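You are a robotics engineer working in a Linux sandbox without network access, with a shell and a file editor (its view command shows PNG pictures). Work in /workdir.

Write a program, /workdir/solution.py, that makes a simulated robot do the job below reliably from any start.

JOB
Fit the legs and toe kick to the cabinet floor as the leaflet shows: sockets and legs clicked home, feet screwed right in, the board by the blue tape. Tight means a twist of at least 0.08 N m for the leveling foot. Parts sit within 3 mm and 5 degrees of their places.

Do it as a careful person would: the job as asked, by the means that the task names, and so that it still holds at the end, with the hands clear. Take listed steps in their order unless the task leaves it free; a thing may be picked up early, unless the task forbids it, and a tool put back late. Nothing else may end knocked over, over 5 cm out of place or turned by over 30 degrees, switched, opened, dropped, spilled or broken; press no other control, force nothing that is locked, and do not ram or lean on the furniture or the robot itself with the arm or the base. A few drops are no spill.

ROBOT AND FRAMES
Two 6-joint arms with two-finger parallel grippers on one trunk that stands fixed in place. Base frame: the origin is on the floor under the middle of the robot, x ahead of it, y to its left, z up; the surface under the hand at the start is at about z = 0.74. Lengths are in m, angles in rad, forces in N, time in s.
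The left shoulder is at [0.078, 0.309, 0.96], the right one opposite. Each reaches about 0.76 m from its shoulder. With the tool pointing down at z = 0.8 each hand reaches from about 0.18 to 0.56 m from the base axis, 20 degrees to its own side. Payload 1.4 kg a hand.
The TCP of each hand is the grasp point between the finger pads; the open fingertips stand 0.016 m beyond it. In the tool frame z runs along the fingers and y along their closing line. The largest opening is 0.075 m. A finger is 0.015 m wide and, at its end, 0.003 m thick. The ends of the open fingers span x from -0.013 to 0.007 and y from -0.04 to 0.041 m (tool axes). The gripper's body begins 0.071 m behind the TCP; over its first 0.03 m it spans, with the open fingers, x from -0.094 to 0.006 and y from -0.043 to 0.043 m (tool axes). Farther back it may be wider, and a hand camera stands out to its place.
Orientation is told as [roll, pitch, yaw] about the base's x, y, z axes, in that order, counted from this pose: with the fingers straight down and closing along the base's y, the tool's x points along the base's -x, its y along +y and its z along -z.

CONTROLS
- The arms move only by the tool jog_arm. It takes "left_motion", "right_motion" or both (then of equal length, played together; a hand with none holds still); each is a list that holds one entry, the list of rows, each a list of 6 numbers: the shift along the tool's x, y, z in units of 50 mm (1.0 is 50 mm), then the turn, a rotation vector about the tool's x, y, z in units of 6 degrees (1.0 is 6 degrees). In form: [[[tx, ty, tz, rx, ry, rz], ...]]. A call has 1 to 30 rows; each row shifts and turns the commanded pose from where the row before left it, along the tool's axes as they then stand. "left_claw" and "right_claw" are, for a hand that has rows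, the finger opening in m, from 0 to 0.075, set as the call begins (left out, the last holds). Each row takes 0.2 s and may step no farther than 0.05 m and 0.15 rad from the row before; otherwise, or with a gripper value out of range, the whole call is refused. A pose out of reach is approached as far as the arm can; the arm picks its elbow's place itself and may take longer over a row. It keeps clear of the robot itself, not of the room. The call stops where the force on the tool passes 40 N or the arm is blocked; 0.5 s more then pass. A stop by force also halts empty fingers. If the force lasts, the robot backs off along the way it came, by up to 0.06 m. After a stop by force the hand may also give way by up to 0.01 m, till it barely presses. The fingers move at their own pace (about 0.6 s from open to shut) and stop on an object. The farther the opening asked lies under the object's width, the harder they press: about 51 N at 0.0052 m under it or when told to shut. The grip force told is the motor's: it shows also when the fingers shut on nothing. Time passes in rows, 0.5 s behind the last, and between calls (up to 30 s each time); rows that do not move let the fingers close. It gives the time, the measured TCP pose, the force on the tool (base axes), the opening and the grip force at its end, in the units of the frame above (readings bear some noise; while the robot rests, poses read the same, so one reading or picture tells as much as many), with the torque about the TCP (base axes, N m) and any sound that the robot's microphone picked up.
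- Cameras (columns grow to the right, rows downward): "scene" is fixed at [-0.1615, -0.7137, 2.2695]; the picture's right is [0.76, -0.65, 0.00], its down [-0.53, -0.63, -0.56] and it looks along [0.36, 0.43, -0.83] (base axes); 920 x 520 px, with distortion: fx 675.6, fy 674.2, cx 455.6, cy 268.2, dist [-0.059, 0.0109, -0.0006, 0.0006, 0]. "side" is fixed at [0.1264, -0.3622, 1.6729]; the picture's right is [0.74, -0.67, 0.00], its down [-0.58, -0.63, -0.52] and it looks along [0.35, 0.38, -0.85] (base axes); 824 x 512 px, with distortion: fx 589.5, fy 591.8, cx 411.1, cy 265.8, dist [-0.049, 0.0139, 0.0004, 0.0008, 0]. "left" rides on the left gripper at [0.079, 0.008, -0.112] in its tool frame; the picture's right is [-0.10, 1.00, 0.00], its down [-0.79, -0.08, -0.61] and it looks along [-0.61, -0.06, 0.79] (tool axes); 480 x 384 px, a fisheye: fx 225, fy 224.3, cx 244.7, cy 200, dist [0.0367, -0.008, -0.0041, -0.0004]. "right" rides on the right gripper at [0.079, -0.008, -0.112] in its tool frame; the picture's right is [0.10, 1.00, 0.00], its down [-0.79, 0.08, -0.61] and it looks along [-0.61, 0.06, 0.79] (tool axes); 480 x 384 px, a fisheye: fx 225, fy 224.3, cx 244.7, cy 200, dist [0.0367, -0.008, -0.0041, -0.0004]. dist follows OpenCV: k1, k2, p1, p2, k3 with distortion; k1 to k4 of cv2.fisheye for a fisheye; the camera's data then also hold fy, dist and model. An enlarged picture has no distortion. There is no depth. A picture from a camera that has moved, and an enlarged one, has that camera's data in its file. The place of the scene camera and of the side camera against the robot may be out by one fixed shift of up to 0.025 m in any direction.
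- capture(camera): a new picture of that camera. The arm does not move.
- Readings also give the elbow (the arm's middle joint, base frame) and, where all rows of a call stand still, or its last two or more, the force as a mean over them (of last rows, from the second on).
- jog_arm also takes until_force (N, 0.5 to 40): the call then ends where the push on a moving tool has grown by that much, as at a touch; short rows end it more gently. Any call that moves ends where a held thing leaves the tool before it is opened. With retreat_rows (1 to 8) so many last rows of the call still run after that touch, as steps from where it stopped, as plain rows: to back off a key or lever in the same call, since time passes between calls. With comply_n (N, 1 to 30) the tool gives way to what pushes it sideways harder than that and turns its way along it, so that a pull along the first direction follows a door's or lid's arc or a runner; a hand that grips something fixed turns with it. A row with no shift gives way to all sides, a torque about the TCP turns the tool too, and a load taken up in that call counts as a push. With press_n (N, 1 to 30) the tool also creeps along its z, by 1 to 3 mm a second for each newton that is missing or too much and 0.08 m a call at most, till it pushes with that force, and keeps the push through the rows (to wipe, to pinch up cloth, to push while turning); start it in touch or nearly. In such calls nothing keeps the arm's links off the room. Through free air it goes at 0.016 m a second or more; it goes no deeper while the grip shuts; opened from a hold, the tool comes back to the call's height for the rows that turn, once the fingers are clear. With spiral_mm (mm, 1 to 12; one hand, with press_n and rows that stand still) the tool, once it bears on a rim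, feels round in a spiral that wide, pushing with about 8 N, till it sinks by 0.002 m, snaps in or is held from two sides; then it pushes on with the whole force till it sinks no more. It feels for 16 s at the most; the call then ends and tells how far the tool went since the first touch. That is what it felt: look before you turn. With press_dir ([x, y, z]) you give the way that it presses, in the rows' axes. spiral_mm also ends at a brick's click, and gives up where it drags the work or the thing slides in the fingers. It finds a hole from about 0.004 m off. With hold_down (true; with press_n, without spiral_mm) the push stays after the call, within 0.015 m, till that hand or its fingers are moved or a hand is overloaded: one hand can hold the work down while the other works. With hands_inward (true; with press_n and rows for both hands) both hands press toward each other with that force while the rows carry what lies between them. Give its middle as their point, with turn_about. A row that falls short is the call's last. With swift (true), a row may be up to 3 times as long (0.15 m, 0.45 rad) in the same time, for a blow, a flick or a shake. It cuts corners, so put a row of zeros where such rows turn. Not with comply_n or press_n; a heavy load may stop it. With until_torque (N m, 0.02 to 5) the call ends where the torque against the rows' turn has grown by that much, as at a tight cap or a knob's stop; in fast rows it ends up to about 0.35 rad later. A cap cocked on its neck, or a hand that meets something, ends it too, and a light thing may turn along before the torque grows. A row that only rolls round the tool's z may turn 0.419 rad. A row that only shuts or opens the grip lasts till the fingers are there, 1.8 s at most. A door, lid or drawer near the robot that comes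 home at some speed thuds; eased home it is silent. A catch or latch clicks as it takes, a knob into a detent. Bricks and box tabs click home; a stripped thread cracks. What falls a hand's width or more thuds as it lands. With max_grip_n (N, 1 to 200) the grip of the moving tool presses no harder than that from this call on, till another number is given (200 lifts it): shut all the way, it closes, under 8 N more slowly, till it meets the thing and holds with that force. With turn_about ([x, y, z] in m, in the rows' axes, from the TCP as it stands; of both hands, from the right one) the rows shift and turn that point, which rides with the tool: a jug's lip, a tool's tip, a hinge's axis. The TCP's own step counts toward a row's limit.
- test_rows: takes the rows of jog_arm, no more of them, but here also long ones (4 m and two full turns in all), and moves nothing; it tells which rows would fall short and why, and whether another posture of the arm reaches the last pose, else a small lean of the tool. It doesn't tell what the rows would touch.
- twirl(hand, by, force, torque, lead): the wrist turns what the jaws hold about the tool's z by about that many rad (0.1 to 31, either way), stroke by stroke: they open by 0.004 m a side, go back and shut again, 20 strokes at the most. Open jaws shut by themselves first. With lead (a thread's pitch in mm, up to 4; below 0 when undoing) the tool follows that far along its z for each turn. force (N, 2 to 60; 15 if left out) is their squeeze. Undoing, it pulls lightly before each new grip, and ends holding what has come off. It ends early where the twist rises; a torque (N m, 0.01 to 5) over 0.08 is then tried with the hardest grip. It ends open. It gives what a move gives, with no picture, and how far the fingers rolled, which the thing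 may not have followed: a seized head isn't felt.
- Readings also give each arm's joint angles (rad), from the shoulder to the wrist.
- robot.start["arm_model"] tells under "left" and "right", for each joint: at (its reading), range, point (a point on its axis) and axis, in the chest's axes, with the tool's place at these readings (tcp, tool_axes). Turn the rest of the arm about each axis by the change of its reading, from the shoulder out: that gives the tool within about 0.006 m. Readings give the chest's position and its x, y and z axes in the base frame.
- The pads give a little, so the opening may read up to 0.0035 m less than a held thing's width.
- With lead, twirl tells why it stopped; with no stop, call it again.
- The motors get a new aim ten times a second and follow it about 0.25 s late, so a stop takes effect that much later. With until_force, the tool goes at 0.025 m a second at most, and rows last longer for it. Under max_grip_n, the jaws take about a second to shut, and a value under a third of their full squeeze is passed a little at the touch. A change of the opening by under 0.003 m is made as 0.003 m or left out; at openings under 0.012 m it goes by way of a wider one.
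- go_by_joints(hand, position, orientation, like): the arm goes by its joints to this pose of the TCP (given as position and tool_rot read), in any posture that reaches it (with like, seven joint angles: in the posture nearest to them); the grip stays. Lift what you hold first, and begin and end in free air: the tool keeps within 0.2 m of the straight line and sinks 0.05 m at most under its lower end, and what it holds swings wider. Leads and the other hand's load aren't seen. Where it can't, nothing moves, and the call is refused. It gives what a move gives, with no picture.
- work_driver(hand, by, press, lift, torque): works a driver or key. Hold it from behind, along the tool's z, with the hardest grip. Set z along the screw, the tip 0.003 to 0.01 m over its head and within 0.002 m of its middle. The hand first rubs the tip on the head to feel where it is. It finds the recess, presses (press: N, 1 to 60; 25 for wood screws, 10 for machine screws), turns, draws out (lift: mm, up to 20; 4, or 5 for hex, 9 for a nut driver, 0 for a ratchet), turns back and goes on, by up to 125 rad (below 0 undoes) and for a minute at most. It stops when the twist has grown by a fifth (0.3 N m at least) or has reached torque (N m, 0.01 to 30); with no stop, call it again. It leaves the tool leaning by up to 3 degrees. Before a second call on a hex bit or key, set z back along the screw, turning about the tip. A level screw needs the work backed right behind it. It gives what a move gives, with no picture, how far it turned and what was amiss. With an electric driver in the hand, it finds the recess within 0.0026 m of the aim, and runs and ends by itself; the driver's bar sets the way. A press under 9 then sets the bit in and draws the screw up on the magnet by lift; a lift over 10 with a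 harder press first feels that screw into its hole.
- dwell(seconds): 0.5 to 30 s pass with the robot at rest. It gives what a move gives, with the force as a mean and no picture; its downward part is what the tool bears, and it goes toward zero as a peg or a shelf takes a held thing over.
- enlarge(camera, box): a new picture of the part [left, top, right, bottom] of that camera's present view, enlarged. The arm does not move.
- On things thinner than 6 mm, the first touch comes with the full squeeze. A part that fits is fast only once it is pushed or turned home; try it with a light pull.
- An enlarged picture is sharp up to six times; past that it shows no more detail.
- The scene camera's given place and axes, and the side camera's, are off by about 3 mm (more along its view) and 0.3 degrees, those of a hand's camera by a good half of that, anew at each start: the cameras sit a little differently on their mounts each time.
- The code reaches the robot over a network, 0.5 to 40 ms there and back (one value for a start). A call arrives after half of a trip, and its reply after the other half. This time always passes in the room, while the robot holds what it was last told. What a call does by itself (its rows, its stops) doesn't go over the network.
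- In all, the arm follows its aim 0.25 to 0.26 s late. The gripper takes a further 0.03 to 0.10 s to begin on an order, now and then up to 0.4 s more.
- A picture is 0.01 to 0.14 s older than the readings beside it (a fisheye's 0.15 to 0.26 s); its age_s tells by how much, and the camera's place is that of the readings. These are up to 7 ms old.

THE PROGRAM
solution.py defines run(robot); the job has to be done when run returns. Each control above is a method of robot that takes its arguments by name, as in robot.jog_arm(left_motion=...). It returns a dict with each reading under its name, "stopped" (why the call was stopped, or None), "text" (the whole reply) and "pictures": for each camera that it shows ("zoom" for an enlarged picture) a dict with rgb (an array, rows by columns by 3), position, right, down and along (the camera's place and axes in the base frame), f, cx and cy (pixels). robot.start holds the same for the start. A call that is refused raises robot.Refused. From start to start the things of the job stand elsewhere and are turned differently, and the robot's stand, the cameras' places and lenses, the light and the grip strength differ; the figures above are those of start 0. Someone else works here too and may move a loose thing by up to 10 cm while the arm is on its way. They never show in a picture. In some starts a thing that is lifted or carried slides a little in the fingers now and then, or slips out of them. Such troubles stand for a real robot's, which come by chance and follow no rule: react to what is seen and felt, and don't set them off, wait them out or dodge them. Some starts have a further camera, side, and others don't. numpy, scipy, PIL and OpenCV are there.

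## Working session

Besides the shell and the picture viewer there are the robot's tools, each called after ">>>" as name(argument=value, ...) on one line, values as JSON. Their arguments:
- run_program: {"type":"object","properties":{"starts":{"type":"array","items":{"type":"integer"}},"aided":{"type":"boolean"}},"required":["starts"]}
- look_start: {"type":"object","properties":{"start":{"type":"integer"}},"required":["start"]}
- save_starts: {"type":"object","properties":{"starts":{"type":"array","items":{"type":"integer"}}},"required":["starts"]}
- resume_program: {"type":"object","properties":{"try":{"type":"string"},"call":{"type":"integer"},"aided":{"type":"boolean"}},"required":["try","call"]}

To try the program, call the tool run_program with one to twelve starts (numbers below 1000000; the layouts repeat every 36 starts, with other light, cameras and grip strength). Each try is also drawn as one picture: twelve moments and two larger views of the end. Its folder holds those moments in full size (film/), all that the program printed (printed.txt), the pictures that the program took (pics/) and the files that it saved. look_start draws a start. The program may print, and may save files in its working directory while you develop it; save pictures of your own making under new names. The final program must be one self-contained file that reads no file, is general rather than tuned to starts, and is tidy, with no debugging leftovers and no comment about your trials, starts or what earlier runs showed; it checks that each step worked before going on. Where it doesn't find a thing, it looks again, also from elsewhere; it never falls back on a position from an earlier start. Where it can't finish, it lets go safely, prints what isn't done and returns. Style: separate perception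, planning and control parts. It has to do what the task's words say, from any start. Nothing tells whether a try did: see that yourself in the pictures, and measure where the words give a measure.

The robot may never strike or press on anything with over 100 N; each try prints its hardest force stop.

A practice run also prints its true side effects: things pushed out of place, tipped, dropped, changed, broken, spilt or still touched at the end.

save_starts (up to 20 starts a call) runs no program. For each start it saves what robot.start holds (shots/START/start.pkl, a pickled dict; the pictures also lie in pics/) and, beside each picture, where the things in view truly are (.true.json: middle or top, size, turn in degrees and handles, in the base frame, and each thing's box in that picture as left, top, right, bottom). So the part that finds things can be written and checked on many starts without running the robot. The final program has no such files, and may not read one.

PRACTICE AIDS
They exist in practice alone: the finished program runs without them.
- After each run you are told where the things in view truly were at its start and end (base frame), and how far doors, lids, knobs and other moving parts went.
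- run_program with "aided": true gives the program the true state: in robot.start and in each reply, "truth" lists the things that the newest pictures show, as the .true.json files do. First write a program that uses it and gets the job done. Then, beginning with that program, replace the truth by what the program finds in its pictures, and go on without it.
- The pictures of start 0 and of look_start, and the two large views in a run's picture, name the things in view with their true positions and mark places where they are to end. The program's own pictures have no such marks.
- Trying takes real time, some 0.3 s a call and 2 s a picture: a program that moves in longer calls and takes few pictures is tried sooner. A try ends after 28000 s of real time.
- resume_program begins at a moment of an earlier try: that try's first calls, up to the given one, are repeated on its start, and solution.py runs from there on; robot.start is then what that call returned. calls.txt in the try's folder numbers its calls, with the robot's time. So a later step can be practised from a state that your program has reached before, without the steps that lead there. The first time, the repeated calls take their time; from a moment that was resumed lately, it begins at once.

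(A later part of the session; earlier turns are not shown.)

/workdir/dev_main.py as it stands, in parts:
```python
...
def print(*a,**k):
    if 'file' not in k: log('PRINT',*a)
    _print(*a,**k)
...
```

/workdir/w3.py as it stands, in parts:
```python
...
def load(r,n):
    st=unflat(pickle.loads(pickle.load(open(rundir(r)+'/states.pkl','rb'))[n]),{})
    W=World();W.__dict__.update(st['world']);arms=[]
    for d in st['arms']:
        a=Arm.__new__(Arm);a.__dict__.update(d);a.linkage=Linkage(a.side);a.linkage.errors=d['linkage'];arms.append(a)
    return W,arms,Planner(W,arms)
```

>>> run_program(starts=[46,64,51,41,36,54,37,42,47,38,39,40], aided=true)

```text
start 46: the program ran to its end; ended at 703 s after 431 calls; force stops 0; side effects: none; picture: runs/044_start46/film.png
truly, at the start (base frame, m): cabinet floor middle [0.479, 0.01, 0.749], turned -94.0 degrees; toe kick clip middle [0.37, -0.42, 0.755], turned 125.0 degrees; toe kick clip middle [0.63, -0.323, 0.755], turned -83.0 degrees; toe kick board middle [0.668, 0.02, 0.784], turned -90.0 degrees; leg socket middle [0.372, 0.288, 0.763], turned -90.0 degrees; cabinet leg middle [0.385, 0.361, 0.756], turned -176.0 degrees; leveling foot middle [0.495, -0.326, 0.759], turned -34.0 degrees; leg socket middle [0.458, 0.288, 0.763], turned -90.0 degrees; cabinet leg middle [0.463, 0.35, 0.78], turned -84.0 degrees; leveling foot middle [0.458, -0.248, 0.759], turned -90.0 degrees; leg socket middle [0.543, 0.288, 0.763], turned -90.0 degrees; cabinet leg middle [0.549, 0.392, 0.756], turned -39.0 degrees; leveling foot middle [0.727, -0.411, 0.759], turned 170.0 degrees; leg socket middle [0.628, 0.288, 0.763], turned -90.0 degrees; cabinet leg middle [0.647, 0.373, 0.78],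 turned -96.0 degrees; leveling foot middle [0.471, -0.42, 0.759], turned 48.0 degrees
truly, at the end (base frame, m): cabinet floor middle [0.469, 0.003, 0.749], turned -93.0 degrees; toe kick clip middle [0.551, -0.157, 0.779], turned -95.0 degrees; toe kick clip middle [0.568, 0.151, 0.779], turned -100.0 degrees; toe kick board middle [0.543, -0.026, 0.789], turned -123.0 degrees; leg socket middle [0.538, -0.156, 0.768], turned -156.0 degrees; cabinet leg middle [0.385, 0.361, 0.756], turned -176.0 degrees; leveling foot middle [0.495, -0.326, 0.759], turned -34.0 degrees; leg socket middle [0.458, 0.288, 0.763], turned -90.0 degrees; cabinet leg middle [0.463, 0.35, 0.78], turned -84.0 degrees; leveling foot middle [0.458, -0.246, 0.76], turned -96.0 degrees; leg socket middle [0.556, 0.154, 0.767], turned -110.0 degrees; cabinet leg middle [0.549, 0.392, 0.756], turned -39.0 degrees; leveling foot middle [0.727, -0.411, 0.759], turned 170.0 degrees; leg socket middle [0.628, 0.288, 0.763], turned -90.0 degrees; cabinet leg middle [0.647, 0.373, 0.78], turned -96.0 degrees; leveling foot middle [0.471, -0.42, 0.759], turned 48.0 degrees
Setback: the board slipped out of the hand.
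Setback: the cabinet floor is not where it was.
Setback: the right arm fell short of its goal.
Setback: the right arm did not get through (stopped in row 13 (right hand): the held thing left the tool; the commanded pose is now the measured one).
Setback: the board slipped out of the hand.
t 703 n 431 fitted 12

start 64: the program ran to its end; ended at 836 s after 486 calls; force stops 0; side effects: none; picture: runs/044_start64/film.png
truly, at the start (base frame, m): cabinet floor middle [0.483, 0.116, 0.749], turned -89.0 degrees; toe kick clip middle [0.775, -0.149, 0.755], turned -93.0 degrees; toe kick clip middle [0.739, -0.233, 0.755], turned -72.0 degrees; toe kick board middle [0.668, 0.12, 0.784], turned -90.0 degrees; leg socket middle [0.366, 0.426, 0.762], turned 25.0 degrees; cabinet leg middle [0.435, 0.524, 0.756], turned -6.0 degrees; leveling foot middle [0.363, -0.341, 0.759], turned 161.0 degrees; leg socket middle [0.458, 0.388, 0.763], turned -90.0 degrees; cabinet leg middle [0.521, 0.493, 0.78], turned -105.0 degrees; leveling foot middle [0.372, -0.147, 0.759], turned -26.0 degrees; leg socket middle [0.543, 0.388, 0.763], turned -90.0 degrees; cabinet leg middle [0.654, 0.468, 0.756], turned -106.0 degrees; leveling foot middle [0.522, -0.196, 0.759], turned 57.0 degrees; leg socket middle [0.628, 0.388, 0.763], turned -90.0 degrees; cabinet leg middle [0.726, 0.464, 0.756], turned -34.0 degrees; leveling foot middle [0.479, -0.282, 0.759], turned 62.0 degrees
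truly, at the end (base frame, m): cabinet floor middle [0.45, 0.114, 0.749], turned -91.0 degrees; toe kick clip middle [0.538, -0.041, 0.778], turned -90.0 degrees; toe kick clip middle [0.542, 0.269, 0.779], turned -91.0 degrees; toe kick board middle [0.733, 0.108, 0.781], turned -91.0 degrees; leg socket middle [0.526, -0.041, 0.767], turned -44.0 degrees; cabinet leg middle [0.435, 0.524, 0.756], turned -6.0 degrees; leveling foot middle [0.363, -0.341, 0.759], turned 161.0 degrees; leg socket middle [0.53, 0.269, 0.767], turned -174.0 degrees; cabinet leg middle [0.521, 0.493, 0.78], turned -105.0 degrees; leveling foot middle [0.372, -0.147, 0.759], turned -26.0 degrees; leg socket middle [0.543, 0.388, 0.763], turned -90.0 degrees; cabinet leg middle [0.654, 0.468, 0.756], turned -106.0 degrees; leveling foot middle [0.522, -0.196, 0.759], turned 57.0 degrees; leg socket middle [0.628, 0.388, 0.763], turned -90.0 degrees; cabinet leg middle [0.726, 0.464, 0.756], turned -34.0 degrees; leveling foot middle [0.479, -0.282, 0.759], turned 62.0 degrees
Setback: the board slipped out of the hand.
Setback: the board slipped out of the hand.
Setback: the board slipped out of the hand.
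Setback: the board slipped out of the hand.
Setback: the board slipped out of the hand.
t 836 n 486 fitted 12

start 51: the program ran to its end; ended at 768 s after 468 calls; force stops 0; side effects: none; picture: runs/044_start51/film.png
truly, at the start (base frame, m): cabinet floor middle [0.496, 0.189, 0.749], turned -91.0 degrees; toe kick clip middle [0.454, -0.182, 0.755], turned 163.0 degrees; toe kick clip middle [0.458, -0.296, 0.755], turned -93.0 degrees; toe kick board middle [0.668, 0.17, 0.784], turned -90.0 degrees; leg socket middle [0.373, 0.438, 0.763], turned -90.0 degrees; cabinet leg middle [0.369, 0.509, 0.756], turned 4.0 degrees; leveling foot middle [0.364, -0.132, 0.759], turned 102.0 degrees; leg socket middle [0.458, 0.438, 0.763], turned -90.0 degrees; cabinet leg middle [0.497, 0.501, 0.78], turned -112.0 degrees; leveling foot middle [0.457, -0.098, 0.759], turned -90.0 degrees; leg socket middle [0.543, 0.438, 0.763], turned -90.0 degrees; cabinet leg middle [0.648, 0.503, 0.756], turned 170.0 degrees; leveling foot middle [0.571, -0.172, 0.759], turned 90.0 degrees; leg socket middle [0.628, 0.438, 0.763], turned -90.0 degrees; cabinet leg middle [0.566, 0.515, 0.756], turned -76.0 degrees; leveling foot middle [0.646, -0.242, 0.759], turned -113.0 degrees
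truly, at the end (base frame, m): cabinet floor middle [0.465, 0.19, 0.749], turned -91.0 degrees; toe kick clip middle [0.557, 0.345, 0.778], turned -90.0 degrees; toe kick clip middle [0.553, 0.034, 0.778], turned -91.0 degrees; toe kick board middle [0.488, 0.19, 0.78], turned -91.0 degrees; leg socket middle [0.546, 0.344, 0.767], turned -6.0 degrees; cabinet leg middle [0.369, 0.509, 0.756], turned 4.0 degrees; leveling foot middle [0.364, -0.132, 0.759], turned 102.0 degrees; leg socket middle [0.541, 0.034, 0.767], turned -133.0 degrees; cabinet leg middle [0.497, 0.501, 0.78], turned -112.0 degrees; leveling foot middle [0.457, -0.098, 0.759], turned -90.0 degrees; leg socket middle [0.543, 0.438, 0.763], turned -90.0 degrees; cabinet leg middle [0.648, 0.503, 0.756], turned 170.0 degrees; leveling foot middle [0.571, -0.172, 0.759], turned 90.0 degrees; leg socket middle [0.628, 0.438, 0.763], turned -90.0 degrees; cabinet leg middle [0.566, 0.515, 0.756], turned -76.0 degrees; leveling foot middle [0.646, -0.242, 0.759], turned -113.0 degrees
Setback: the board slipped out of the hand.
Setback: the board slipped out of the hand.
Setback: the board sits awry in the hand.
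Setback: the board sits awry in the hand.
t 768 n 468 fitted 12

start 41: the program ran to its end; ended at 915 s after 587 calls; force stops 0; side effects: none; picture: runs/044_start41/film.png
truly, at the start (base frame, m): cabinet floor middle [0.465, 0.119, 0.749], turned -90.0 degrees; toe kick clip middle [0.606, -0.342, 0.755], turned -116.0 degrees; toe kick clip middle [0.698, -0.238, 0.755], turned 0.0 degrees; toe kick board middle [0.668, 0.12, 0.784], turned -90.0 degrees; leg socket middle [0.373, 0.388, 0.763], turned -90.0 degrees; cabinet leg middle [0.344, 0.498, 0.756], turned -155.0 degrees; leveling foot middle [0.368, -0.237, 0.759], turned -132.0 degrees; leg socket middle [0.458, 0.388, 0.763], turned -90.0 degrees; cabinet leg middle [0.426, 0.469, 0.756], turned 37.0 degrees; leveling foot middle [0.457, -0.148, 0.759], turned -90.0 degrees; leg socket middle [0.543, 0.388, 0.763], turned -90.0 degrees; cabinet leg middle [0.514, 0.489, 0.756], turned 7.0 degrees; leveling foot middle [0.495, -0.22, 0.759], turned -11.0 degrees; leg socket middle [0.628, 0.388, 0.763], turned -90.0 degrees; cabinet leg middle [0.617, 0.482, 0.756], turned 159.0 degrees; leveling foot middle [0.746, -0.122, 0.759], turned -82.0 degrees
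truly, at the end (base frame, m): cabinet floor middle [0.451, 0.12, 0.749], turned -90.0 degrees; toe kick clip middle [0.542, 0.274, 0.779], turned -90.0 degrees; toe kick clip middle [0.541, -0.036, 0.779], turned -90.0 degrees; toe kick board middle [0.572, 0.117, 0.809], turned -90.0 degrees; leg socket middle [0.373, 0.388, 0.763], turned -90.0 degrees; cabinet leg middle [0.344, 0.498, 0.756], turned -155.0 degrees; leveling foot middle [0.368, -0.237, 0.759], turned -132.0 degrees; leg socket middle [0.53, 0.274, 0.767], turned -145.0 degrees; cabinet leg middle [0.426, 0.469, 0.756], turned 37.0 degrees; leveling foot middle [0.457, -0.148, 0.759], turned -90.0 degrees; leg socket middle [0.529, -0.036, 0.767], turned -140.0 degrees; cabinet leg middle [0.514, 0.489, 0.756], turned 7.0 degrees; leveling foot middle [0.495, -0.22, 0.759], turned -11.0 degrees; leg socket middle [0.628, 0.388, 0.763], turned -90.0 degrees; cabinet leg middle [0.617, 0.482, 0.756], turned 159.0 degrees; leveling foot middle [0.746, -0.122, 0.759], turned -82.0 degrees
t 915 n 587 fitted 13

start 36: the program ran to its end; ended at 864 s after 571 calls; force stops 0; side effects: none; picture: runs/044_start36/film.png
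truly, at the start (base frame, m): cabinet floor middle [0.462, 0.115, 0.749], turned -92.0 degrees; toe kick clip middle [0.339, -0.234, 0.755], turned -5.0 degrees; toe kick clip middle [0.486, -0.354, 0.755], turned -69.0 degrees; toe kick board middle [0.667, 0.138, 0.784], turned -90.0 degrees; leg socket middle [0.335, 0.395, 0.762], turned -5.0 degrees; cabinet leg middle [0.333, 0.48, 0.756], turned -140.0 degrees; leveling foot middle [0.372, -0.148, 0.759], turned -90.0 degrees; leg socket middle [0.423, 0.428, 0.762], turned -38.0 degrees; cabinet leg middle [0.468, 0.498, 0.756], turned -87.0 degrees; leveling foot middle [0.449, -0.243, 0.759], turned -54.0 degrees; leg socket middle [0.543, 0.388, 0.763], turned -90.0 degrees; cabinet leg middle [0.533, 0.456, 0.78], turned -89.0 degrees; leveling foot middle [0.754, -0.201, 0.759], turned 2.0 degrees; leg socket middle [0.628, 0.388, 0.763], turned -90.0 degrees; cabinet leg middle [0.673, 0.517, 0.756], turned 126.0 degrees; leveling foot middle [0.597, -0.247, 0.759], turned -173.0 degrees
truly, at the end (base frame, m): cabinet floor middle [0.448, 0.115, 0.749], turned -92.0 degrees; toe kick clip middle [0.534, -0.043, 0.779], turned -92.0 degrees; toe kick clip middle [0.543, 0.267, 0.78], turned -92.0 degrees; toe kick board middle [0.569, 0.109, 0.809], turned -92.0 degrees; leg socket middle [0.531, 0.267, 0.767], turned -96.0 degrees; cabinet leg middle [0.333, 0.48, 0.756], turned -140.0 degrees; leveling foot middle [0.372, -0.148, 0.759], turned -90.0 degrees; leg socket middle [0.522, -0.042, 0.767], turned -110.0 degrees; cabinet leg middle [0.468, 0.498, 0.756], turned -87.0 degrees; leveling foot middle [0.449, -0.243, 0.759], turned -54.0 degrees; leg socket middle [0.543, 0.388, 0.763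], turned -90.0 degrees; cabinet leg middle [0.533, 0.456, 0.78], turned -89.0 degrees; leveling foot middle [0.754, -0.201, 0.759], turned 2.0 degrees; leg socket middle [0.628, 0.388, 0.763], turned -90.0 degrees; cabinet leg middle [0.673, 0.517, 0.756], turned 126.0 degrees; leveling foot middle [0.597, -0.247, 0.759], turned -173.0 degrees
t 864 n 571 fitted 13

start 54: the program ran to its end; ended at 887 s after 578 calls; force stops 1, the hardest at 40 N; side effects: none; picture: runs/044_start54/film.png
truly, at the start (base frame, m): cabinet floor middle [0.493, 0.105, 0.749], turned -89.0 degrees; toe kick clip middle [0.389, -0.309, 0.755], turned -34.0 degrees; toe kick clip middle [0.556, -0.208, 0.755], turned 146.0 degrees; toe kick board middle [0.668, 0.12, 0.784], turned -90.0 degrees; leg socket middle [0.334, 0.383, 0.762], turned 125.0 degrees; cabinet leg middle [0.383, 0.526, 0.756], turned 134.0 degrees; leveling foot middle [0.661, -0.159, 0.759], turned 123.0 degrees; leg socket middle [0.431, 0.434, 0.761], turned -134.0 degrees; cabinet leg middle [0.474, 0.497, 0.756], turned 109.0 degrees; leveling foot middle [0.332, -0.164, 0.759], turned 175.0 degrees; leg socket middle [0.548, 0.436, 0.762], turned -177.0 degrees; cabinet leg middle [0.546, 0.498, 0.756], turned 3.0 degrees; leveling foot middle [0.486, -0.305, 0.759], turned 71.0 degrees; leg socket middle [0.628, 0.388, 0.763], turned -90.0 degrees; cabinet leg middle [0.653, 0.479, 0.756], turned 120.0 degrees; leveling foot middle [0.671, -0.303, 0.759], turned 22.0 degrees
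truly, at the end (base frame, m): cabinet floor middle [0.463, 0.104, 0.749], turned -89.0 degrees; toe kick clip middle [0.55, 0.261, 0.779], turned -89.0 degrees; toe kick clip middle [0.557, -0.049, 0.779], turned -89.0 degrees; toe kick board middle [0.585, 0.105, 0.81], turned -89.0 degrees; leg socket middle [0.538, 0.261, 0.767], turned 46.0 degrees; cabinet leg middle [0.383, 0.526, 0.756], turned 134.0 degrees; leveling foot middle [0.661, -0.159, 0.759], turned 123.0 degrees; leg socket middle [0.545, -0.049, 0.767], turned 111.0 degrees; cabinet leg middle [0.474, 0.497, 0.756], turned 109.0 degrees; leveling foot middle [0.332, -0.164, 0.759], turned 175.0 degrees; leg socket middle [0.548, 0.436, 0.762], turned -177.0 degrees; cabinet leg middle [0.546, 0.498, 0.756], turned 3.0 degrees; leveling foot middle [0.486, -0.305, 0.759], turned 71.0 degrees; leg socket middle [0.628, 0.388, 0.763], turned -90.0 degrees; cabinet leg middle [0.653, 0.479, 0.756], turned 120.0 degrees; leveling foot middle [0.671, -0.303, 0.759], turned 22.0 degrees
Setback: a clip is not where it was.
Setback: something is in the fingers' way to the board.
t 887 n 578 fitted 13

start 37: the program ran to its end; ended at 562 s after 406 calls; force stops 0; side effects: none; picture: runs/044_start37/film.png
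truly, at the start (base frame, m): cabinet floor middle [0.369, 0.237, 0.749], turned -89.0 degrees; toe kick clip middle [0.267, -0.13, 0.755], turned 165.0 degrees; toe kick clip middle [0.398, -0.156, 0.755], turned -74.0 degrees; toe kick board middle [0.568, 0.22, 0.784], turned -90.0 degrees; leg socket middle [0.272, 0.488, 0.763], turned -90.0 degrees; cabinet leg middle [0.241, 0.551, 0.756], turned -175.0 degrees; leveling foot middle [0.301, -0.224, 0.759], turned -151.0 degrees; leg socket middle [0.358, 0.488, 0.763], turned -90.0 degrees; cabinet leg middle [0.336, 0.586, 0.756], turned 44.0 degrees; leveling foot middle [0.357, -0.048, 0.759], turned -90.0 degrees; leg socket middle [0.443, 0.488, 0.763], turned -90.0 degrees; cabinet leg middle [0.467, 0.577, 0.756], turned 71.0 degrees; leveling foot middle [0.553, -0.149, 0.759], turned 47.0 degrees; leg socket middle [0.528, 0.488, 0.763], turned -90.0 degrees; cabinet leg middle [0.541, 0.564, 0.756], turned 70.0 degrees; leveling foot middle [0.577, -0.04, 0.759], turned 72.0 degrees
truly, at the end (base frame, m): cabinet floor middle [0.369, 0.237, 0.749], turned -89.0 degrees; toe kick clip middle [0.458, 0.393, 0.78], turned -90.0 degrees; toe kick clip middle [0.461, 0.083, 0.78], turned -90.0 degrees; toe kick board middle [0.492, 0.236, 0.809], turned -90.0 degrees; leg socket middle [0.272, 0.488, 0.763], turned -90.0 degrees; cabinet leg middle [0.241, 0.551, 0.756], turned -175.0 degrees; leveling foot middle [0.301, -0.224, 0.759], turned -151.0 degrees; leg socket middle [0.449, 0.082, 0.767], turned -92.0 degrees; cabinet leg middle [0.336, 0.586, 0.756], turned 44.0 degrees; leveling foot middle [0.357, -0.048, 0.759], turned -90.0 degrees; leg socket middle [0.446, 0.392, 0.767],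 turned -90.0 degrees; cabinet leg middle [0.467, 0.577, 0.756], turned 71.0 degrees; leveling foot middle [0.553, -0.149, 0.759], turned 47.0 degrees; leg socket middle [0.528, 0.488, 0.763], turned -90.0 degrees; cabinet leg middle [0.541, 0.564, 0.756], turned 70.0 degrees; leveling foot middle [0.577, -0.04, 0.759], turned 72.0 degrees
t 562 n 406 fitted 13

start 42: the program ran to its end; ended at 574 s after 425 calls; force stops 0; side effects: none; picture: runs/044_start42/film.png
truly, at the start (base frame, m): cabinet floor middle [0.335, 0.173, 0.749], turned -87.0 degrees; toe kick clip middle [0.323, -0.191, 0.755], turned -93.0 degrees; toe kick clip middle [0.427, -0.274, 0.755], turned 26.0 degrees; toe kick board middle [0.518, 0.17, 0.784], turned -90.0 degrees; leg socket middle [0.222, 0.438, 0.763], turned -90.0 degrees; cabinet leg middle [0.201, 0.578, 0.756], turned -41.0 degrees; leveling foot middle [0.187, -0.132, 0.759], turned -32.0 degrees; leg socket middle [0.308, 0.438, 0.763], turned -90.0 degrees; cabinet leg middle [0.305, 0.586, 0.756], turned -180.0 degrees; leveling foot middle [0.297, -0.304, 0.759], turned 153.0 degrees; leg socket middle [0.393, 0.438, 0.763], turned -90.0 degrees; cabinet leg middle [0.355, 0.518, 0.756], turned -107.0 degrees; leveling foot middle [0.427, -0.179, 0.759], turned 147.0 degrees; leg socket middle [0.5, 0.485, 0.762], turned -173.0 degrees; cabinet leg middle [0.492, 0.556, 0.756], turned 177.0 degrees; leveling foot middle [0.52, -0.206, 0.759], turned -6.0 degrees
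truly, at the end (base frame, m): cabinet floor middle [0.335, 0.173, 0.749], turned -87.0 degrees; toe kick clip middle [0.418, 0.333, 0.78], turned -87.0 degrees; toe kick clip middle [0.435, 0.024, 0.78], turned -87.0 degrees; toe kick board middle [0.459, 0.178, 0.809], turned -87.0 degrees; leg socket middle [0.222, 0.438, 0.763], turned -90.0 degrees; cabinet leg middle [0.201, 0.578, 0.756], turned -41.0 degrees; leveling foot middle [0.187, -0.132, 0.759], turned -32.0 degrees; leg socket middle [0.422, 0.023, 0.767], turned -169.0 degrees; cabinet leg middle [0.305, 0.586, 0.756], turned -180.0 degrees; leveling foot middle [0.297, -0.304, 0.759], turned 153.0 degrees; leg socket middle [0.406, 0.332, 0.767], turned -95.0 degrees; cabinet leg middle [0.355, 0.518, 0.756], turned -107.0 degrees; leveling foot middle [0.427, -0.179, 0.759], turned 147.0 degrees; leg socket middle [0.5, 0.485, 0.762], turned -173.0 degrees; cabinet leg middle [0.492, 0.556, 0.756], turned 177.0 degrees; leveling foot middle [0.52, -0.206, 0.759], turned -6.0 degrees
t 574 n 425 fitted 13

start 47: the program ran to its end; ended at 601 s after 413 calls; force stops 0; side effects: none; picture: runs/044_start47/film.png
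truly, at the start (base frame, m): cabinet floor middle [0.38, 0.276, 0.749], turned -89.0 degrees; toe kick clip middle [0.33, -0.102, 0.755], turned -80.0 degrees; toe kick clip middle [0.447, -0.115, 0.755], turned -105.0 degrees; toe kick board middle [0.567, 0.281, 0.784], turned -90.0 degrees; leg socket middle [0.272, 0.538, 0.763], turned -90.0 degrees; cabinet leg middle [0.249, 0.644, 0.756], turned -5.0 degrees; leveling foot middle [0.445, -0.206, 0.759], turned -47.0 degrees; leg socket middle [0.358, 0.538, 0.763], turned -90.0 degrees; cabinet leg middle [0.367, 0.622, 0.756], turned 22.0 degrees; leveling foot middle [0.638, 0.022, 0.759], turned -5.0 degrees; leg socket middle [0.443, 0.538, 0.763], turned -90.0 degrees; cabinet leg middle [0.479, 0.603, 0.756], turned 115.0 degrees; leveling foot middle [0.229, -0.004, 0.759], turned 121.0 degrees; leg socket middle [0.528, 0.538, 0.763], turned -90.0 degrees; cabinet leg middle [0.597, 0.616, 0.756], turned -76.0 degrees; leveling foot middle [0.61, -0.121, 0.759], turned -61.0 degrees
truly, at the end (base frame, m): cabinet floor middle [0.38, 0.276, 0.749], turned -89.0 degrees; toe kick clip middle [0.468, 0.432, 0.779], turned -89.0 degrees; toe kick clip middle [0.473, 0.122, 0.779], turned -89.0 degrees; toe kick board middle [0.502, 0.279, 0.81], turned -89.0 degrees; leg socket middle [0.461, 0.122, 0.767], turned -173.0 degrees; cabinet leg middle [0.249, 0.644, 0.756], turned -5.0 degrees; leveling foot middle [0.445, -0.206, 0.759], turned -47.0 degrees; leg socket middle [0.456, 0.432, 0.767], turned -103.0 degrees; cabinet leg middle [0.367, 0.622, 0.756], turned 22.0 degrees; leveling foot middle [0.638, 0.022, 0.759], turned -5.0 degrees; leg socket middle [0.443, 0.538, 0.763], turned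 -90.0 degrees; cabinet leg middle [0.479, 0.603, 0.756], turned 115.0 degrees; leveling foot middle [0.229, -0.004, 0.759], turned 121.0 degrees; leg socket middle [0.528, 0.538, 0.763], turned -90.0 degrees; cabinet leg middle [0.597, 0.616, 0.756], turned -76.0 degrees; leveling foot middle [0.61, -0.121, 0.759], turned -61.0 degrees
t 601 n 413 fitted 13

start 38: the program ran to its end; ended at 646 s after 415 calls; force stops 0; side effects: none; picture: runs/044_start38/film.png
truly, at the start (base frame, m): cabinet floor middle [0.366, 0.084, 0.749], turned -88.0 degrees; toe kick clip middle [0.372, -0.318, 0.755], turned 117.0 degrees; toe kick clip middle [0.483, -0.379, 0.755], turned 157.0 degrees; toe kick board middle [0.568, 0.07, 0.784], turned -90.0 degrees; leg socket middle [0.273, 0.338, 0.763], turned -90.0 degrees; cabinet leg middle [0.214, 0.429, 0.756], turned 1.0 degrees; leveling foot middle [0.272, -0.198, 0.759], turned -90.0 degrees; leg socket middle [0.358, 0.338, 0.763], turned -90.0 degrees; cabinet leg middle [0.312, 0.421, 0.756], turned 147.0 degrees; leveling foot middle [0.259, -0.276, 0.759], turned -47.0 degrees; leg socket middle [0.443, 0.338, 0.763], turned -90.0 degrees; cabinet leg middle [0.403, 0.443, 0.756], turned 104.0 degrees; leveling foot middle [0.45, -0.234, 0.759], turned -4.0 degrees; leg socket middle [0.525, 0.383, 0.761], turned 20.0 degrees; cabinet leg middle [0.601, 0.454, 0.756], turned -143.0 degrees; leveling foot middle [0.556, -0.236, 0.759], turned -127.0 degrees
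truly, at the end (base frame, m): cabinet floor middle [0.366, 0.084, 0.749], turned -88.0 degrees; toe kick clip middle [0.463, -0.068, 0.779], turned -88.0 degrees; toe kick clip middle [0.451, 0.242, 0.779], turned -88.0 degrees; toe kick board middle [0.489, 0.088, 0.809], turned -88.0 degrees; leg socket middle [0.439, 0.242, 0.767], turned -111.0 degrees; cabinet leg middle [0.214, 0.429, 0.756], turned 1.0 degrees; leveling foot middle [0.272, -0.198, 0.759], turned -90.0 degrees; leg socket middle [0.358, 0.338, 0.763], turned -90.0 degrees; cabinet leg middle [0.312, 0.421, 0.756], turned 147.0 degrees; leveling foot middle [0.259, -0.276, 0.759], turned -47.0 degrees; leg socket middle [0.45, -0.068, 0.767], turned -137.0 degrees; cabinet leg middle [0.403, 0.443, 0.756], turned 104.0 degrees; leveling foot middle [0.45, -0.234, 0.759], turned -4.0 degrees; leg socket middle [0.525, 0.383, 0.761], turned 20.0 degrees; cabinet leg middle [0.601, 0.454, 0.756], turned -143.0 degrees; leveling foot middle [0.556, -0.236, 0.759], turned -127.0 degrees
t 646 n 415 fitted 13

start 39: the program ran to its end; ended at 656 s after 440 calls; force stops 0; side effects: none; picture: runs/044_start39/film.png
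truly, at the start (base frame, m): cabinet floor middle [0.383, 0.055, 0.749], turned -87.0 degrees; toe kick clip middle [0.271, -0.418, 0.755], turned -102.0 degrees; toe kick clip middle [0.543, -0.375, 0.755], turned 107.0 degrees; toe kick board middle [0.568, 0.07, 0.784], turned -90.0 degrees; leg socket middle [0.272, 0.338, 0.763], turned -90.0 degrees; cabinet leg middle [0.26, 0.465, 0.756], turned 109.0 degrees; leveling foot middle [0.406, -0.282, 0.759], turned 16.0 degrees; leg socket middle [0.358, 0.338, 0.763], turned -90.0 degrees; cabinet leg middle [0.334, 0.46, 0.756], turned 107.0 degrees; leveling foot middle [0.232, -0.288, 0.759], turned 132.0 degrees; leg socket middle [0.443, 0.338, 0.763], turned -90.0 degrees; cabinet leg middle [0.446, 0.453, 0.756], turned 4.0 degrees; leveling foot middle [0.424, -0.418, 0.759], turned 27.0 degrees; leg socket middle [0.528, 0.338, 0.763], turned -90.0 degrees; cabinet leg middle [0.652, 0.464, 0.756], turned 12.0 degrees; leveling foot middle [0.588, -0.247, 0.759], turned -113.0 degrees
truly, at the end (base frame, m): cabinet floor middle [0.383, 0.055, 0.749], turned -87.0 degrees; toe kick clip middle [0.465, 0.214, 0.78], turned -87.0 degrees; toe kick clip middle [0.481, -0.095, 0.78], turned -87.0 degrees; toe kick board middle [0.506, 0.059, 0.809], turned -87.0 degrees; leg socket middle [0.452, 0.214, 0.767], turned -118.0 degrees; cabinet leg middle [0.26, 0.465, 0.756], turned 109.0 degrees; leveling foot middle [0.406, -0.282, 0.759], turned 16.0 degrees; leg socket middle [0.358, 0.338, 0.763], turned -90.0 degrees; cabinet leg middle [0.334, 0.46, 0.756], turned 107.0 degrees; leveling foot middle [0.232, -0.288, 0.759], turned 132.0 degrees; leg socket middle [0.443, 0.338, 0.763], turned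 -90.0 degrees; cabinet leg middle [0.446, 0.453, 0.756], turned 4.0 degrees; leveling foot middle [0.424, -0.418, 0.759], turned 27.0 degrees; leg socket middle [0.469, -0.096, 0.767], turned -147.0 degrees; cabinet leg middle [0.652, 0.464, 0.756], turned 12.0 degrees; leveling foot middle [0.588, -0.247, 0.759], turned -113.0 degrees
t 656 n 440 fitted 13

start 40: the program ran to its end; ended at 743 s after 459 calls; force stops 0; side effects: none; picture: runs/044_start40/film.png
truly, at the start (base frame, m): cabinet floor middle [0.377, 0.174, 0.749], turned -96.0 degrees; toe kick clip middle [0.302, -0.287, 0.755], turned -22.0 degrees; toe kick clip middle [0.597, -0.203, 0.755], turned -37.0 degrees; toe kick board middle [0.568, 0.17, 0.784], turned -90.0 degrees; leg socket middle [0.273, 0.438, 0.763], turned -90.0 degrees; cabinet leg middle [0.248, 0.501, 0.756], turned -113.0 degrees; leveling foot middle [0.243, -0.152, 0.759], turned -4.0 degrees; leg socket middle [0.358, 0.438, 0.763], turned -90.0 degrees; cabinet leg middle [0.326, 0.537, 0.756], turned 137.0 degrees; leveling foot middle [0.338, -0.188, 0.759], turned 3.0 degrees; leg socket middle [0.443, 0.438, 0.763], turned -90.0 degrees; cabinet leg middle [0.451, 0.53, 0.756], turned 82.0 degrees; leveling foot middle [0.447, -0.251, 0.759], turned -88.0 degrees; leg socket middle [0.528, 0.438, 0.763], turned -90.0 degrees; cabinet leg middle [0.647, 0.459, 0.78], turned -79.0 degrees; leveling foot middle [0.606, -0.095, 0.759], turned -96.0 degrees
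truly, at the end (base frame, m): cabinet floor middle [0.377, 0.174, 0.749], turned -96.0 degrees; toe kick clip middle [0.45, 0.01, 0.778], turned -96.0 degrees; toe kick clip middle [0.484, 0.318, 0.778], turned -96.0 degrees; toe kick board middle [0.495, 0.159, 0.81], turned -96.0 degrees; leg socket middle [0.273, 0.438, 0.763], turned -90.0 degrees; cabinet leg middle [0.248, 0.501, 0.756], turned -113.0 degrees; leveling foot middle [0.243, -0.152, 0.759], turned -4.0 degrees; leg socket middle [0.438, 0.012, 0.767], turned -155.0 degrees; cabinet leg middle [0.326, 0.537, 0.756], turned 137.0 degrees; leveling foot middle [0.338, -0.188, 0.759], turned 3.0 degrees; leg socket middle [0.472, 0.32, 0.767], turned -101.0 degrees; cabinet leg middle [0.451, 0.53, 0.756], turned 82.0 degrees; leveling foot middle [0.447, -0.251, 0.759], turned -88.0 degrees; leg socket middle [0.528, 0.438, 0.763], turned -90.0 degrees; cabinet leg middle [0.647, 0.459, 0.78], turned -79.0 degrees; leveling foot middle [0.606, -0.095, 0.759], turned -96.0 degrees
Setback: a clip lies otherwise than it seemed.
Setback: a clip lies otherwise than it seemed.
t 743 n 459 fitted 13
```

```bash
cd /workdir && cat > x40.py <<'EOF'
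import pickle,glob,sys,numpy as np
D=np.pi/180
for f in sorted(glob.glob('runs/%s_*/trials.pkl'%sys.argv[1])):
    R=pickle.load(open(f,'rb'));C=R[0]['truth'][1];print(f.split('/')[1],'phase',[c[4] for c in C],[c[4] for c in R[-1]['truth'][1]])
    out=[]
    for r in R:
        B,C=r['truth'];Bh,Ch=r['held'];m=r['miss']
        s=lambda B,C:('%.0f/t%d'%(B[0][1]-116,B[0][3]) if B else '-')+'c'+''.join('%d'%c[2] for c in C)
        out.append('%s r%.1f %s>%s'%(','.join('%g'%x for x in r['manner']),r['at'][3]/D,s(Bh,Ch),s(B,C)))
    print('   ',' | '.join(out))
EOF
python x40.py 044; grep -h "CREEP" runs/044_*/log.txt | cut -c1-230
```

```text
044_start36 phase [26, 12] [26, 12]
    1.6,2.5,0.5,0 r-0.1 2/t1c24>6/t9c75 | 1,2.5,0.5,0 r0.0 1/t0c22>7/t10c76 | 1.6,2.5,0.5,-1 r0.5 1/t0c12>6/t10c76 | 1.6,2.5,0.5,1 r-1.6 3/t2c23>6/t9c76 | 1.6,2.5,0.5,0 r-0.6 2/t1c22>7/t10c76 | 1.6,2.5,0,0 r-0.7 2/t0c22>6/t10c76 | 2.2,3.5,1,0 r-0.4 1/t1c35>6/t10c76 | 1.6,1.5,0.5,0 r-0.6 2/t1c32>7/t10c86 | 1.6,2.5,0.5,0 r-0.9 3/t1c22>7/t10c76
044_start37 phase [0, 27] [0, 28]
    2.2,3.5,1,0 r0.3 2/t1c21>6/t11c76 | 1.6,2.5,0.5,-1 r1.1 2/t0c11>6/t11c76 | 1.6,2.5,0.5,1 r-1.0 2/t2c22>6/t10c76 | 1.6,2.5,0,0 r0.0 2/t1c11>6/t11c76 | 1.6,2.5,0.5,0 r0.1 2/t1c11>6/t11c77 | 1.6,2.5,0.5,0 r0.1 0/t1c11>6/t11c77 | 1.6,1.5,0.5,0 r0.1 0/t1c11>6/t11c77 | 1,2.5,0.5,0 r0.4 0/t1c11>6/t11c77 | 1.6,2.5,0.5,0 r0.5 0/t1c11>6/t11c77
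044_start38 phase [8, 11] [7, 11]
    1.6,2.5,0.5,1 r-1.4 2/t2c23>2/t3c33 | 1.6,1.5,0.5,0 r-0.8 2/t1c13>6/t10c66 | 1.6,2.5,0.5,-1 r0.7 0/t0c13>6/t10c66 | 1.6,2.5,0.5,0 r-0.7 1/t1c12>6/t10c66 | 1.6,2.5,0,0 r-0.3 2/t0c12>6/t10c66 | 1,2.5,0.5,0 r-0.1 2/t0c12>6/t10c66 | 1.6,2.5,0.5,0 r-0.0 1/t0c12>6/t10c66 | 2.2,3.5,1,0 r-0.3 2/t1c12>6/t10c66 | 1.6,2.5,0.5,0 r-0.2 2/t0c12>6/t10c66
044_start39 phase [28, 1] [29, 0]
    1.6,2.5,0.5,0 r0.0 1/t0c11>7/t12c87 | 1.6,2.5,0,0 r-0.2 1/t0c11>7/t12c87 | 1,2.5,0.5,0 r0.2 1/t1c21>7/t12c87 | 1.6,1.5,0.5,0 r-0.3 1/t0c11>7/t12c88 | 1.6,2.5,0.5,0 r-0.5 2/t1c11>7/t12c88 | 2.2,3.5,1,0 r-0.4 2/t0c10>2/t1c11 | 1.6,2.5,0.5,0 r-0.6 2/t1c11>8/t12c88 | 1.6,2.5,0.5,-1 r-0.0 2/t0c11>2/t1c11 | 1.6,2.5,0.5,1 r-1.6 2/t1c11>7/t12c88
044_start40 phase [24, 1] [25, 1]
    1.6,2.5,0.5,1 r-1.0 3/t2c22>6/t8c67 | 1.6,2.5,0.5,0 r0.0 2/t1c11>7/t11c67 | 2.2,3.5,1,0 r0.1 1/t1c11>1/t2c22 | 1.6,2.5,0.5,0 r-0.2 1/t0c11>6/t11c78 | 1.6,2.5,0.5,0 r0.1 1/t1c11>6/t11c68 | 1.6,2.5,0,0 r0.0 2/t1c11>6/t11c78 | 1.6,2.5,0.5,-1 r1.3 2/t0c11>6/t11c78 | 1.6,1.5,0.5,0 r0.2 1/t1c11>6/t11c68 | 1,2.5,0.5,0 r0.1 2/t1c11>2/t1c11
044_start41 phase [6, 11] [5, 10]
    1.6,2.5,0.5,1 r-1.1 2/t2c22>2/t2c22 | 1.6,2.5,0.5,0 r-0.7 2/t1c11>2/t1c11 | 1.6,1.5,0.5,0 r-0.3 2/t1c11>2/t1c11 | 1.6,2.5,0.5,0 r-0.5 2/t1c11>6/t9c65 | 1,2.5,0.5,0 r-1.1 2/t1c11>4/t7c65 | 2.2,3.5,1,0 r-0.9 2/t1c11>6/t9c65 | 1.6,2.5,0.5,0 r-0.7 2/t1c11>4/t7c65 | 1.6,2.5,0.5,-1 r-0.1 0/t0c11>6/t10c75 | 1.6,2.5,0,0 r-0.8 2/t1c11>4/t7c75
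044_start42 phase [21, 8] [22, 8]
    1.6,2.5,0.5,-1 r1.3 0/t1c23>6/t10c77 | 2.2,3.5,1,0 r0.4 1/t0c22>7/t11c77 | 1.6,2.5,0.5,0 r0.4 1/t0c22>7/t11c77 | 1.6,2.5,0.5,0 r-0.1 1/t0c22>7/t11c78 | 1.6,2.5,0,0 r0.1 1/t0c22>7/t11c77 | 1.6,1.5,0.5,0 r0.4 1/t0c22>7/t11c77 | 1.6,2.5,0.5,1 r-1.0 2/t1c22>7/t11c78 | 1,2.5,0.5,0 r0.3 1/t0c22>7/t11c77 | 1.6,2.5,0.5,0 r0.1 1/t0c22>7/t11c77
044_start47 phase [16, 6] [16, 6]
    1.6,2.5,0.5,1 r-1.1 2/t1c11>2/t1c11 | 1.6,1.5,0.5,0 r-0.3 2/t0c11>6/t10c56 | 1.6,2.5,0.5,-1 r0.9 0/t1c11>6/t10c56 | 1.6,2.5,0.5,0 r-0.3 0/t0c11>6/t10c56 | 1.6,2.5,0,0 r-0.2 2/t0c11>6/t10c56 | 1,2.5,0.5,0 r-0.1 2/t0c11>6/t10c56 | 1.6,2.5,0.5,0 r-0.5 2/t0c11>4/t7c56 | 2.2,3.5,1,0 r-0.3 2/t0c11>6/t9c56 | 1.6,2.5,0.5,0 r-0.3 2/t0c11>6/t10c56
044_start54 phase [15, 20] [15, 20]
    1,2.5,0.5,0 r-0.4 2/t1c11>6/t10c66 | 1.6,1.5,0.5,0 r-0.8 2/t1c11>6/t10c66 | 2.2,3.5,1,0 r-0.8 2/t1c11>6/t9c66 | 1.6,2.5,0.5,-1 r0.3 2/t1c12>6/t10c66 | 1.6,2.5,0.5,0 r-0.7 2/t2c12>6/t10c66 | 1.6,2.5,0.5,0 r-0.2 2/t1c11>6/t10c66 | 1.6,2.5,0.5,1 r-1.5 2/t2c22>5/t9c66 | 1.6,2.5,0.5,0 r-0.5 2/t2c22>6/t10c66 | 1.6,2.5,0,0 r-0.3 2/t1c22>6/t10c66
 270  450.3 CREEP ([(-0.6, 118.5, 52.0, 3)], [(12.0, 21, 3, 0, 8), (13.0, 20, 3, 0, 11)]) ([(-0.6, 118.5, 52.0, 3)], [(12.0, 21, 3, 0, 8), (13.0, 20, 3, 0, 11)])
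 382  572.1 CREEP ([(3.1, 118.4, 53.0, 1)], [(13.0, 20, 1, 0, 28), (13.0, 20, 1, 0, 0)]) ([(3.1, 118.4, 53.0, 1)], [(13.0, 20, 1, 0, 28), (13.0, 20, 1, 0, 0)])
 348  592.0 CREEP ([(1.9, 117.4, 52.0, 2)], [(12.1, 20, 2, 0, 24), (12.1, 20, 2, 0, 1)]) ([(1.9, 117.4, 52.0, 2)], [(12.1, 20, 2, 0, 24), (12.1, 20, 2, 0, 1)])
 444  726.0 CREEP ([(4.0, 118.5, 52.0, 2)], [(12.0, 20, 2, 0, 6), (12.0, 20, 2, 0, 11)]) ([(4.0, 118.5, 52.0, 2)], [(12.0, 20, 2, 0, 6), (12.0, 20, 2, 0, 11)])
 270  411.0 CREEP ([(0.7, 117.5, 53.0, 1)], [(12.0, 20, 1, 0, 16), (13.0, 20, 1, 0, 6)]) ([(0.7, 117.5, 53.0, 1)], [(12.0, 20, 1, 0, 16), (13.0, 20, 1, 0, 6)])
```

```bash
cd /workdir && for s in 46 64 51 41 36 54; do echo "== $s"; grep -h "SKEW\|PINCH\|SPOILT\|PRINT" runs/044_start$s/log.txt | awk '$1>200' | sed -E 's/^ *([0-9]+) +[0-9.]+ +/\1 /; s/ +/ /g; s/PINCH //; s/board //; s/\[\(/(/g; s/\)\]/)/g; s/PRINT Setback: //' | cut -c1-110 | head -14; done
```

```text
== 46
219 SKEW 30 along 67
230 8 0 w 24.4 20.2 hand [-3.0 -3.4 7.4] (784, 0) (784, 3) F [-1. 3. -2.]
247 8 0.25 w 24.4 22.4 hand [-0.3 -0.4 7.7] (784, 2) (787, 2) F [-0. -2. -4.]
262 14 0 w 23.7 20.3 hand [-1.0 -5.6 6.5] (784, 1) (786, 5) F [-2. 5. -3.]
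277 30 0.3 w 20.0 20.0 hand [2.3 -2.3 7.3] (784, 5) (785, 5) F [-3. 3. -5.]
292 22 0.15 w 20.5 19.2 hand [1.6 -4.2 5.3] (784, 4) (785, 5) F [ 1. -6. -5.]
309 22 0.3 w 20.7 20.4 hand [3.4 -1.2 6.9] (784, 3) (785, 3) F [-2. 1. -5.]
328 14 0.15 w 24.4 21.5 hand [1.1 -2.7 4.5] (784, 2) (784, 5) F [-1. -2. -7.]
343 14 0.3 w 24.4 22.4 hand [2.1 -0.7 6.3] (784, 1) (785, 3) F [ 0. -4. -5.]
362 the slipped out of the hand.
377 SKEW 30 along 67
398 the cabinet floor is not where it was.
406 the right arm fell short of its goal.
414 the right arm did not get through (stopped in row 13 (right hand): the held thing left the tool; the comma
== 64
264 SKEW 30 along -2
273 14 0 w 21.8 19.0 hand [2.9 -8.2 2.3] (784, 1) (784, 5) F [ 0. -1. -4.]
286 30 0.3 w 19.0 19.0 hand [-1.2 -0.7 4.3] (784, 3) (785, 1) F [-0. -8. -6.]
299 14 0.15 w 21.1 18.7 hand [0.2 -5.2 3.2] (784, 2) (784, 5) F [-0. -1. -4.]
312 22 0.15 w 19.4 18.4 hand [0.5 -3.5 3.8] (784, 1) (784, 2) F [-1. -4. -4.]
327 8 0.25 w 20.1 15.6 hand [3.4 0.6 9.7] (784, 0) (784, 4) F [0. 5. 2.]
342 8 0 w 22.4 19.4 hand [2.3 -6.2 5.6] (784, 3) (784, 5) F [-1. -2. -3.]
357 14 0.3 w 23.5 22.1 hand [-1.3 -1.7 2.9] (784, 1) (784, 2) F [ 0. -3. -5.]
376 22 0.3 w 19.7 20.1 hand [0.3 -1.3 6.9] (784, 5) (784, 3) F [-0. -5. -5.]
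393 the slipped out of the hand.
405 SKEW 27 along -32
419 the slipped out of the hand.
431 SKEW 30 along -2
442 the slipped out of the hand.
== 51
222 SKEW 27 along -2
235 14 0 w 21.1 18.2 hand [2.5 -7.5 2.9] (784, 2) (784, 5) F [-0. -1. -5.]
250 22 0.15 w 18.5 17.9 hand [-0.2 -6.1 5.2] (784, 5) (785, 5) F [-0. -6. -5.]
263 14 0.15 w 21.3 19.5 hand [-0.2 -4.2 4.7] (784, 2) (786, 4) F [ 0. -1. -4.]
282 30 0.3 w 17.7 17.9 hand [-1.3 -4.2 4.9] (784, 5) (784, 4) F [-0. -9. -6.]
297 8 0 w 21.1 17.7 hand [2.8 -7.3 6.9] (784, 3) (784, 4) F [-1. -4. -2.]
314 14 0.3 w 19.8 15.9 hand [1.1 0.9 14.0] (784, 0) (784, 5) F [-0. -2. -3.]
327 22 0.3 w 19.2 19.0 hand [0.4 -5.1 2.8] (784, 5) (784, 5) F [-0. -5. -6.]
342 8 0.25 w 22.1 19.5 hand [1.2 1.4 9.0] (784, 0) (784, 5) F [ 0. 0. -0.]
357 the slipped out of the hand.
369 SKEW 27 along -2
380 the slipped out of the hand.
392 SKEW 27 along -2
410 the sits awry in the hand.
== 41
262 SKEW 24 along -2
277 14 0.15 w 18.4 18.0 hand [-1.6 -0.7 4.1] (784, 5) (784, 5) F [ 0. -4. -8.]
290 8 0.25 w 19.4 18.4 hand [-1.8 -0.0 3.3] (784, 5) (788, 6) F [ 0. -1. -5.]
303 22 0.15 w 18.4 18.0 hand [-0.5 -0.3 3.1] (784, 5) (784, 5) F [ 1. 4. -8.]
316 14 0.3 w 19.1 18.7 hand [-0.7 -0.5 7.1] (784, 5) (789, 5) F [-0. -5. -5.]
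331 30 0.3 w 18.4 18.4 hand [-2.4 1.4 3.9] (784, 5) (785, 5) F [ 0. -7. -9.]
344 8 0 w 19.4 18.0 hand [0.3 -1.0 4.4] (784, 5) (786, 5) F [ 1. 3. -5.]
357 22 0.3 w 16.6 17.3 hand [-1.1 2.4 7.8] (784, 5) (785, 3) F [ 1. -2. -6.]
380 14 0 w 19.4 18.4 hand [0.3 -1.6 4.4] (784, 5) (785, 5) F [ 0. 1. -6.]
== 36
240 SKEW 27 along -2
251 8 0 w 19.8 18.0 hand [1.6 -4.6 6.3] (784, 2) (786, 5) F [-0. -3. -4.]
266 22 0.3 w 18.0 18.3 hand [-1.7 0.4 8.6] (784, 4) (787, 2) F [-0. 0. -4.]
283 14 0 w 18.9 16.7 hand [0.2 -5.1 5.9] (784, 0) (785, 5) F [ 0. 2. -3.]
300 30 0.3 w 17.7 17.7 hand [-0.9 -2.6 4.3] (784, 5) (785, 5) F [ 1. -11. -6.]
315 14 0.3 w 21.1 19.8 hand [-1.2 -0.0 3.8] (784, 2) (787, 3) F [-1. -6. -5.]
332 14 0.15 w 20.1 18.6 hand [1.0 -2.6 6.4] (784, 1) (786, 3) F [-1. -3. -5.]
345 8 0.25 w 20.1 19.5 hand [0.5 0.5 6.4] (784, 2) (787, 2) F [-0. -3. -4.]
360 22 0.15 w 18.0 17.7 hand [0.4 -3.8 4.8] (784, 5) (786, 5) F [-1. -6. -5.]
== 54
273 SKEW 24 along -32
282 8 0 w 18.2 13.8 hand [1.4 0.3 11.0] (784, 2) (784, 1) F [-0. 2. -0.]
301 22 0.15 w 17.2 17.2 hand [-0.7 -3.0 5.4] (784, 5) (786, 5) F [ 2. 6. -5.]
316 30 0.3 w 16.7 16.8 hand [-1.8 -2.6 7.5] (784, 5) (787, 6) F [ 2. 1. -6.]
331 14 0 w 18.7 17.3 hand [-2.1 -3.0 1.6] (784, 3) (785, 5) F [ 1. -2. -7.]
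350 14 0.15 w 18.9 17.0 hand [0.5 -4.5 7.1] (784, 3) (789, 6) F [ 0. -6. -3.]
358 something is in the fingers' way to the board.
370 SKEW 24 along -32
```

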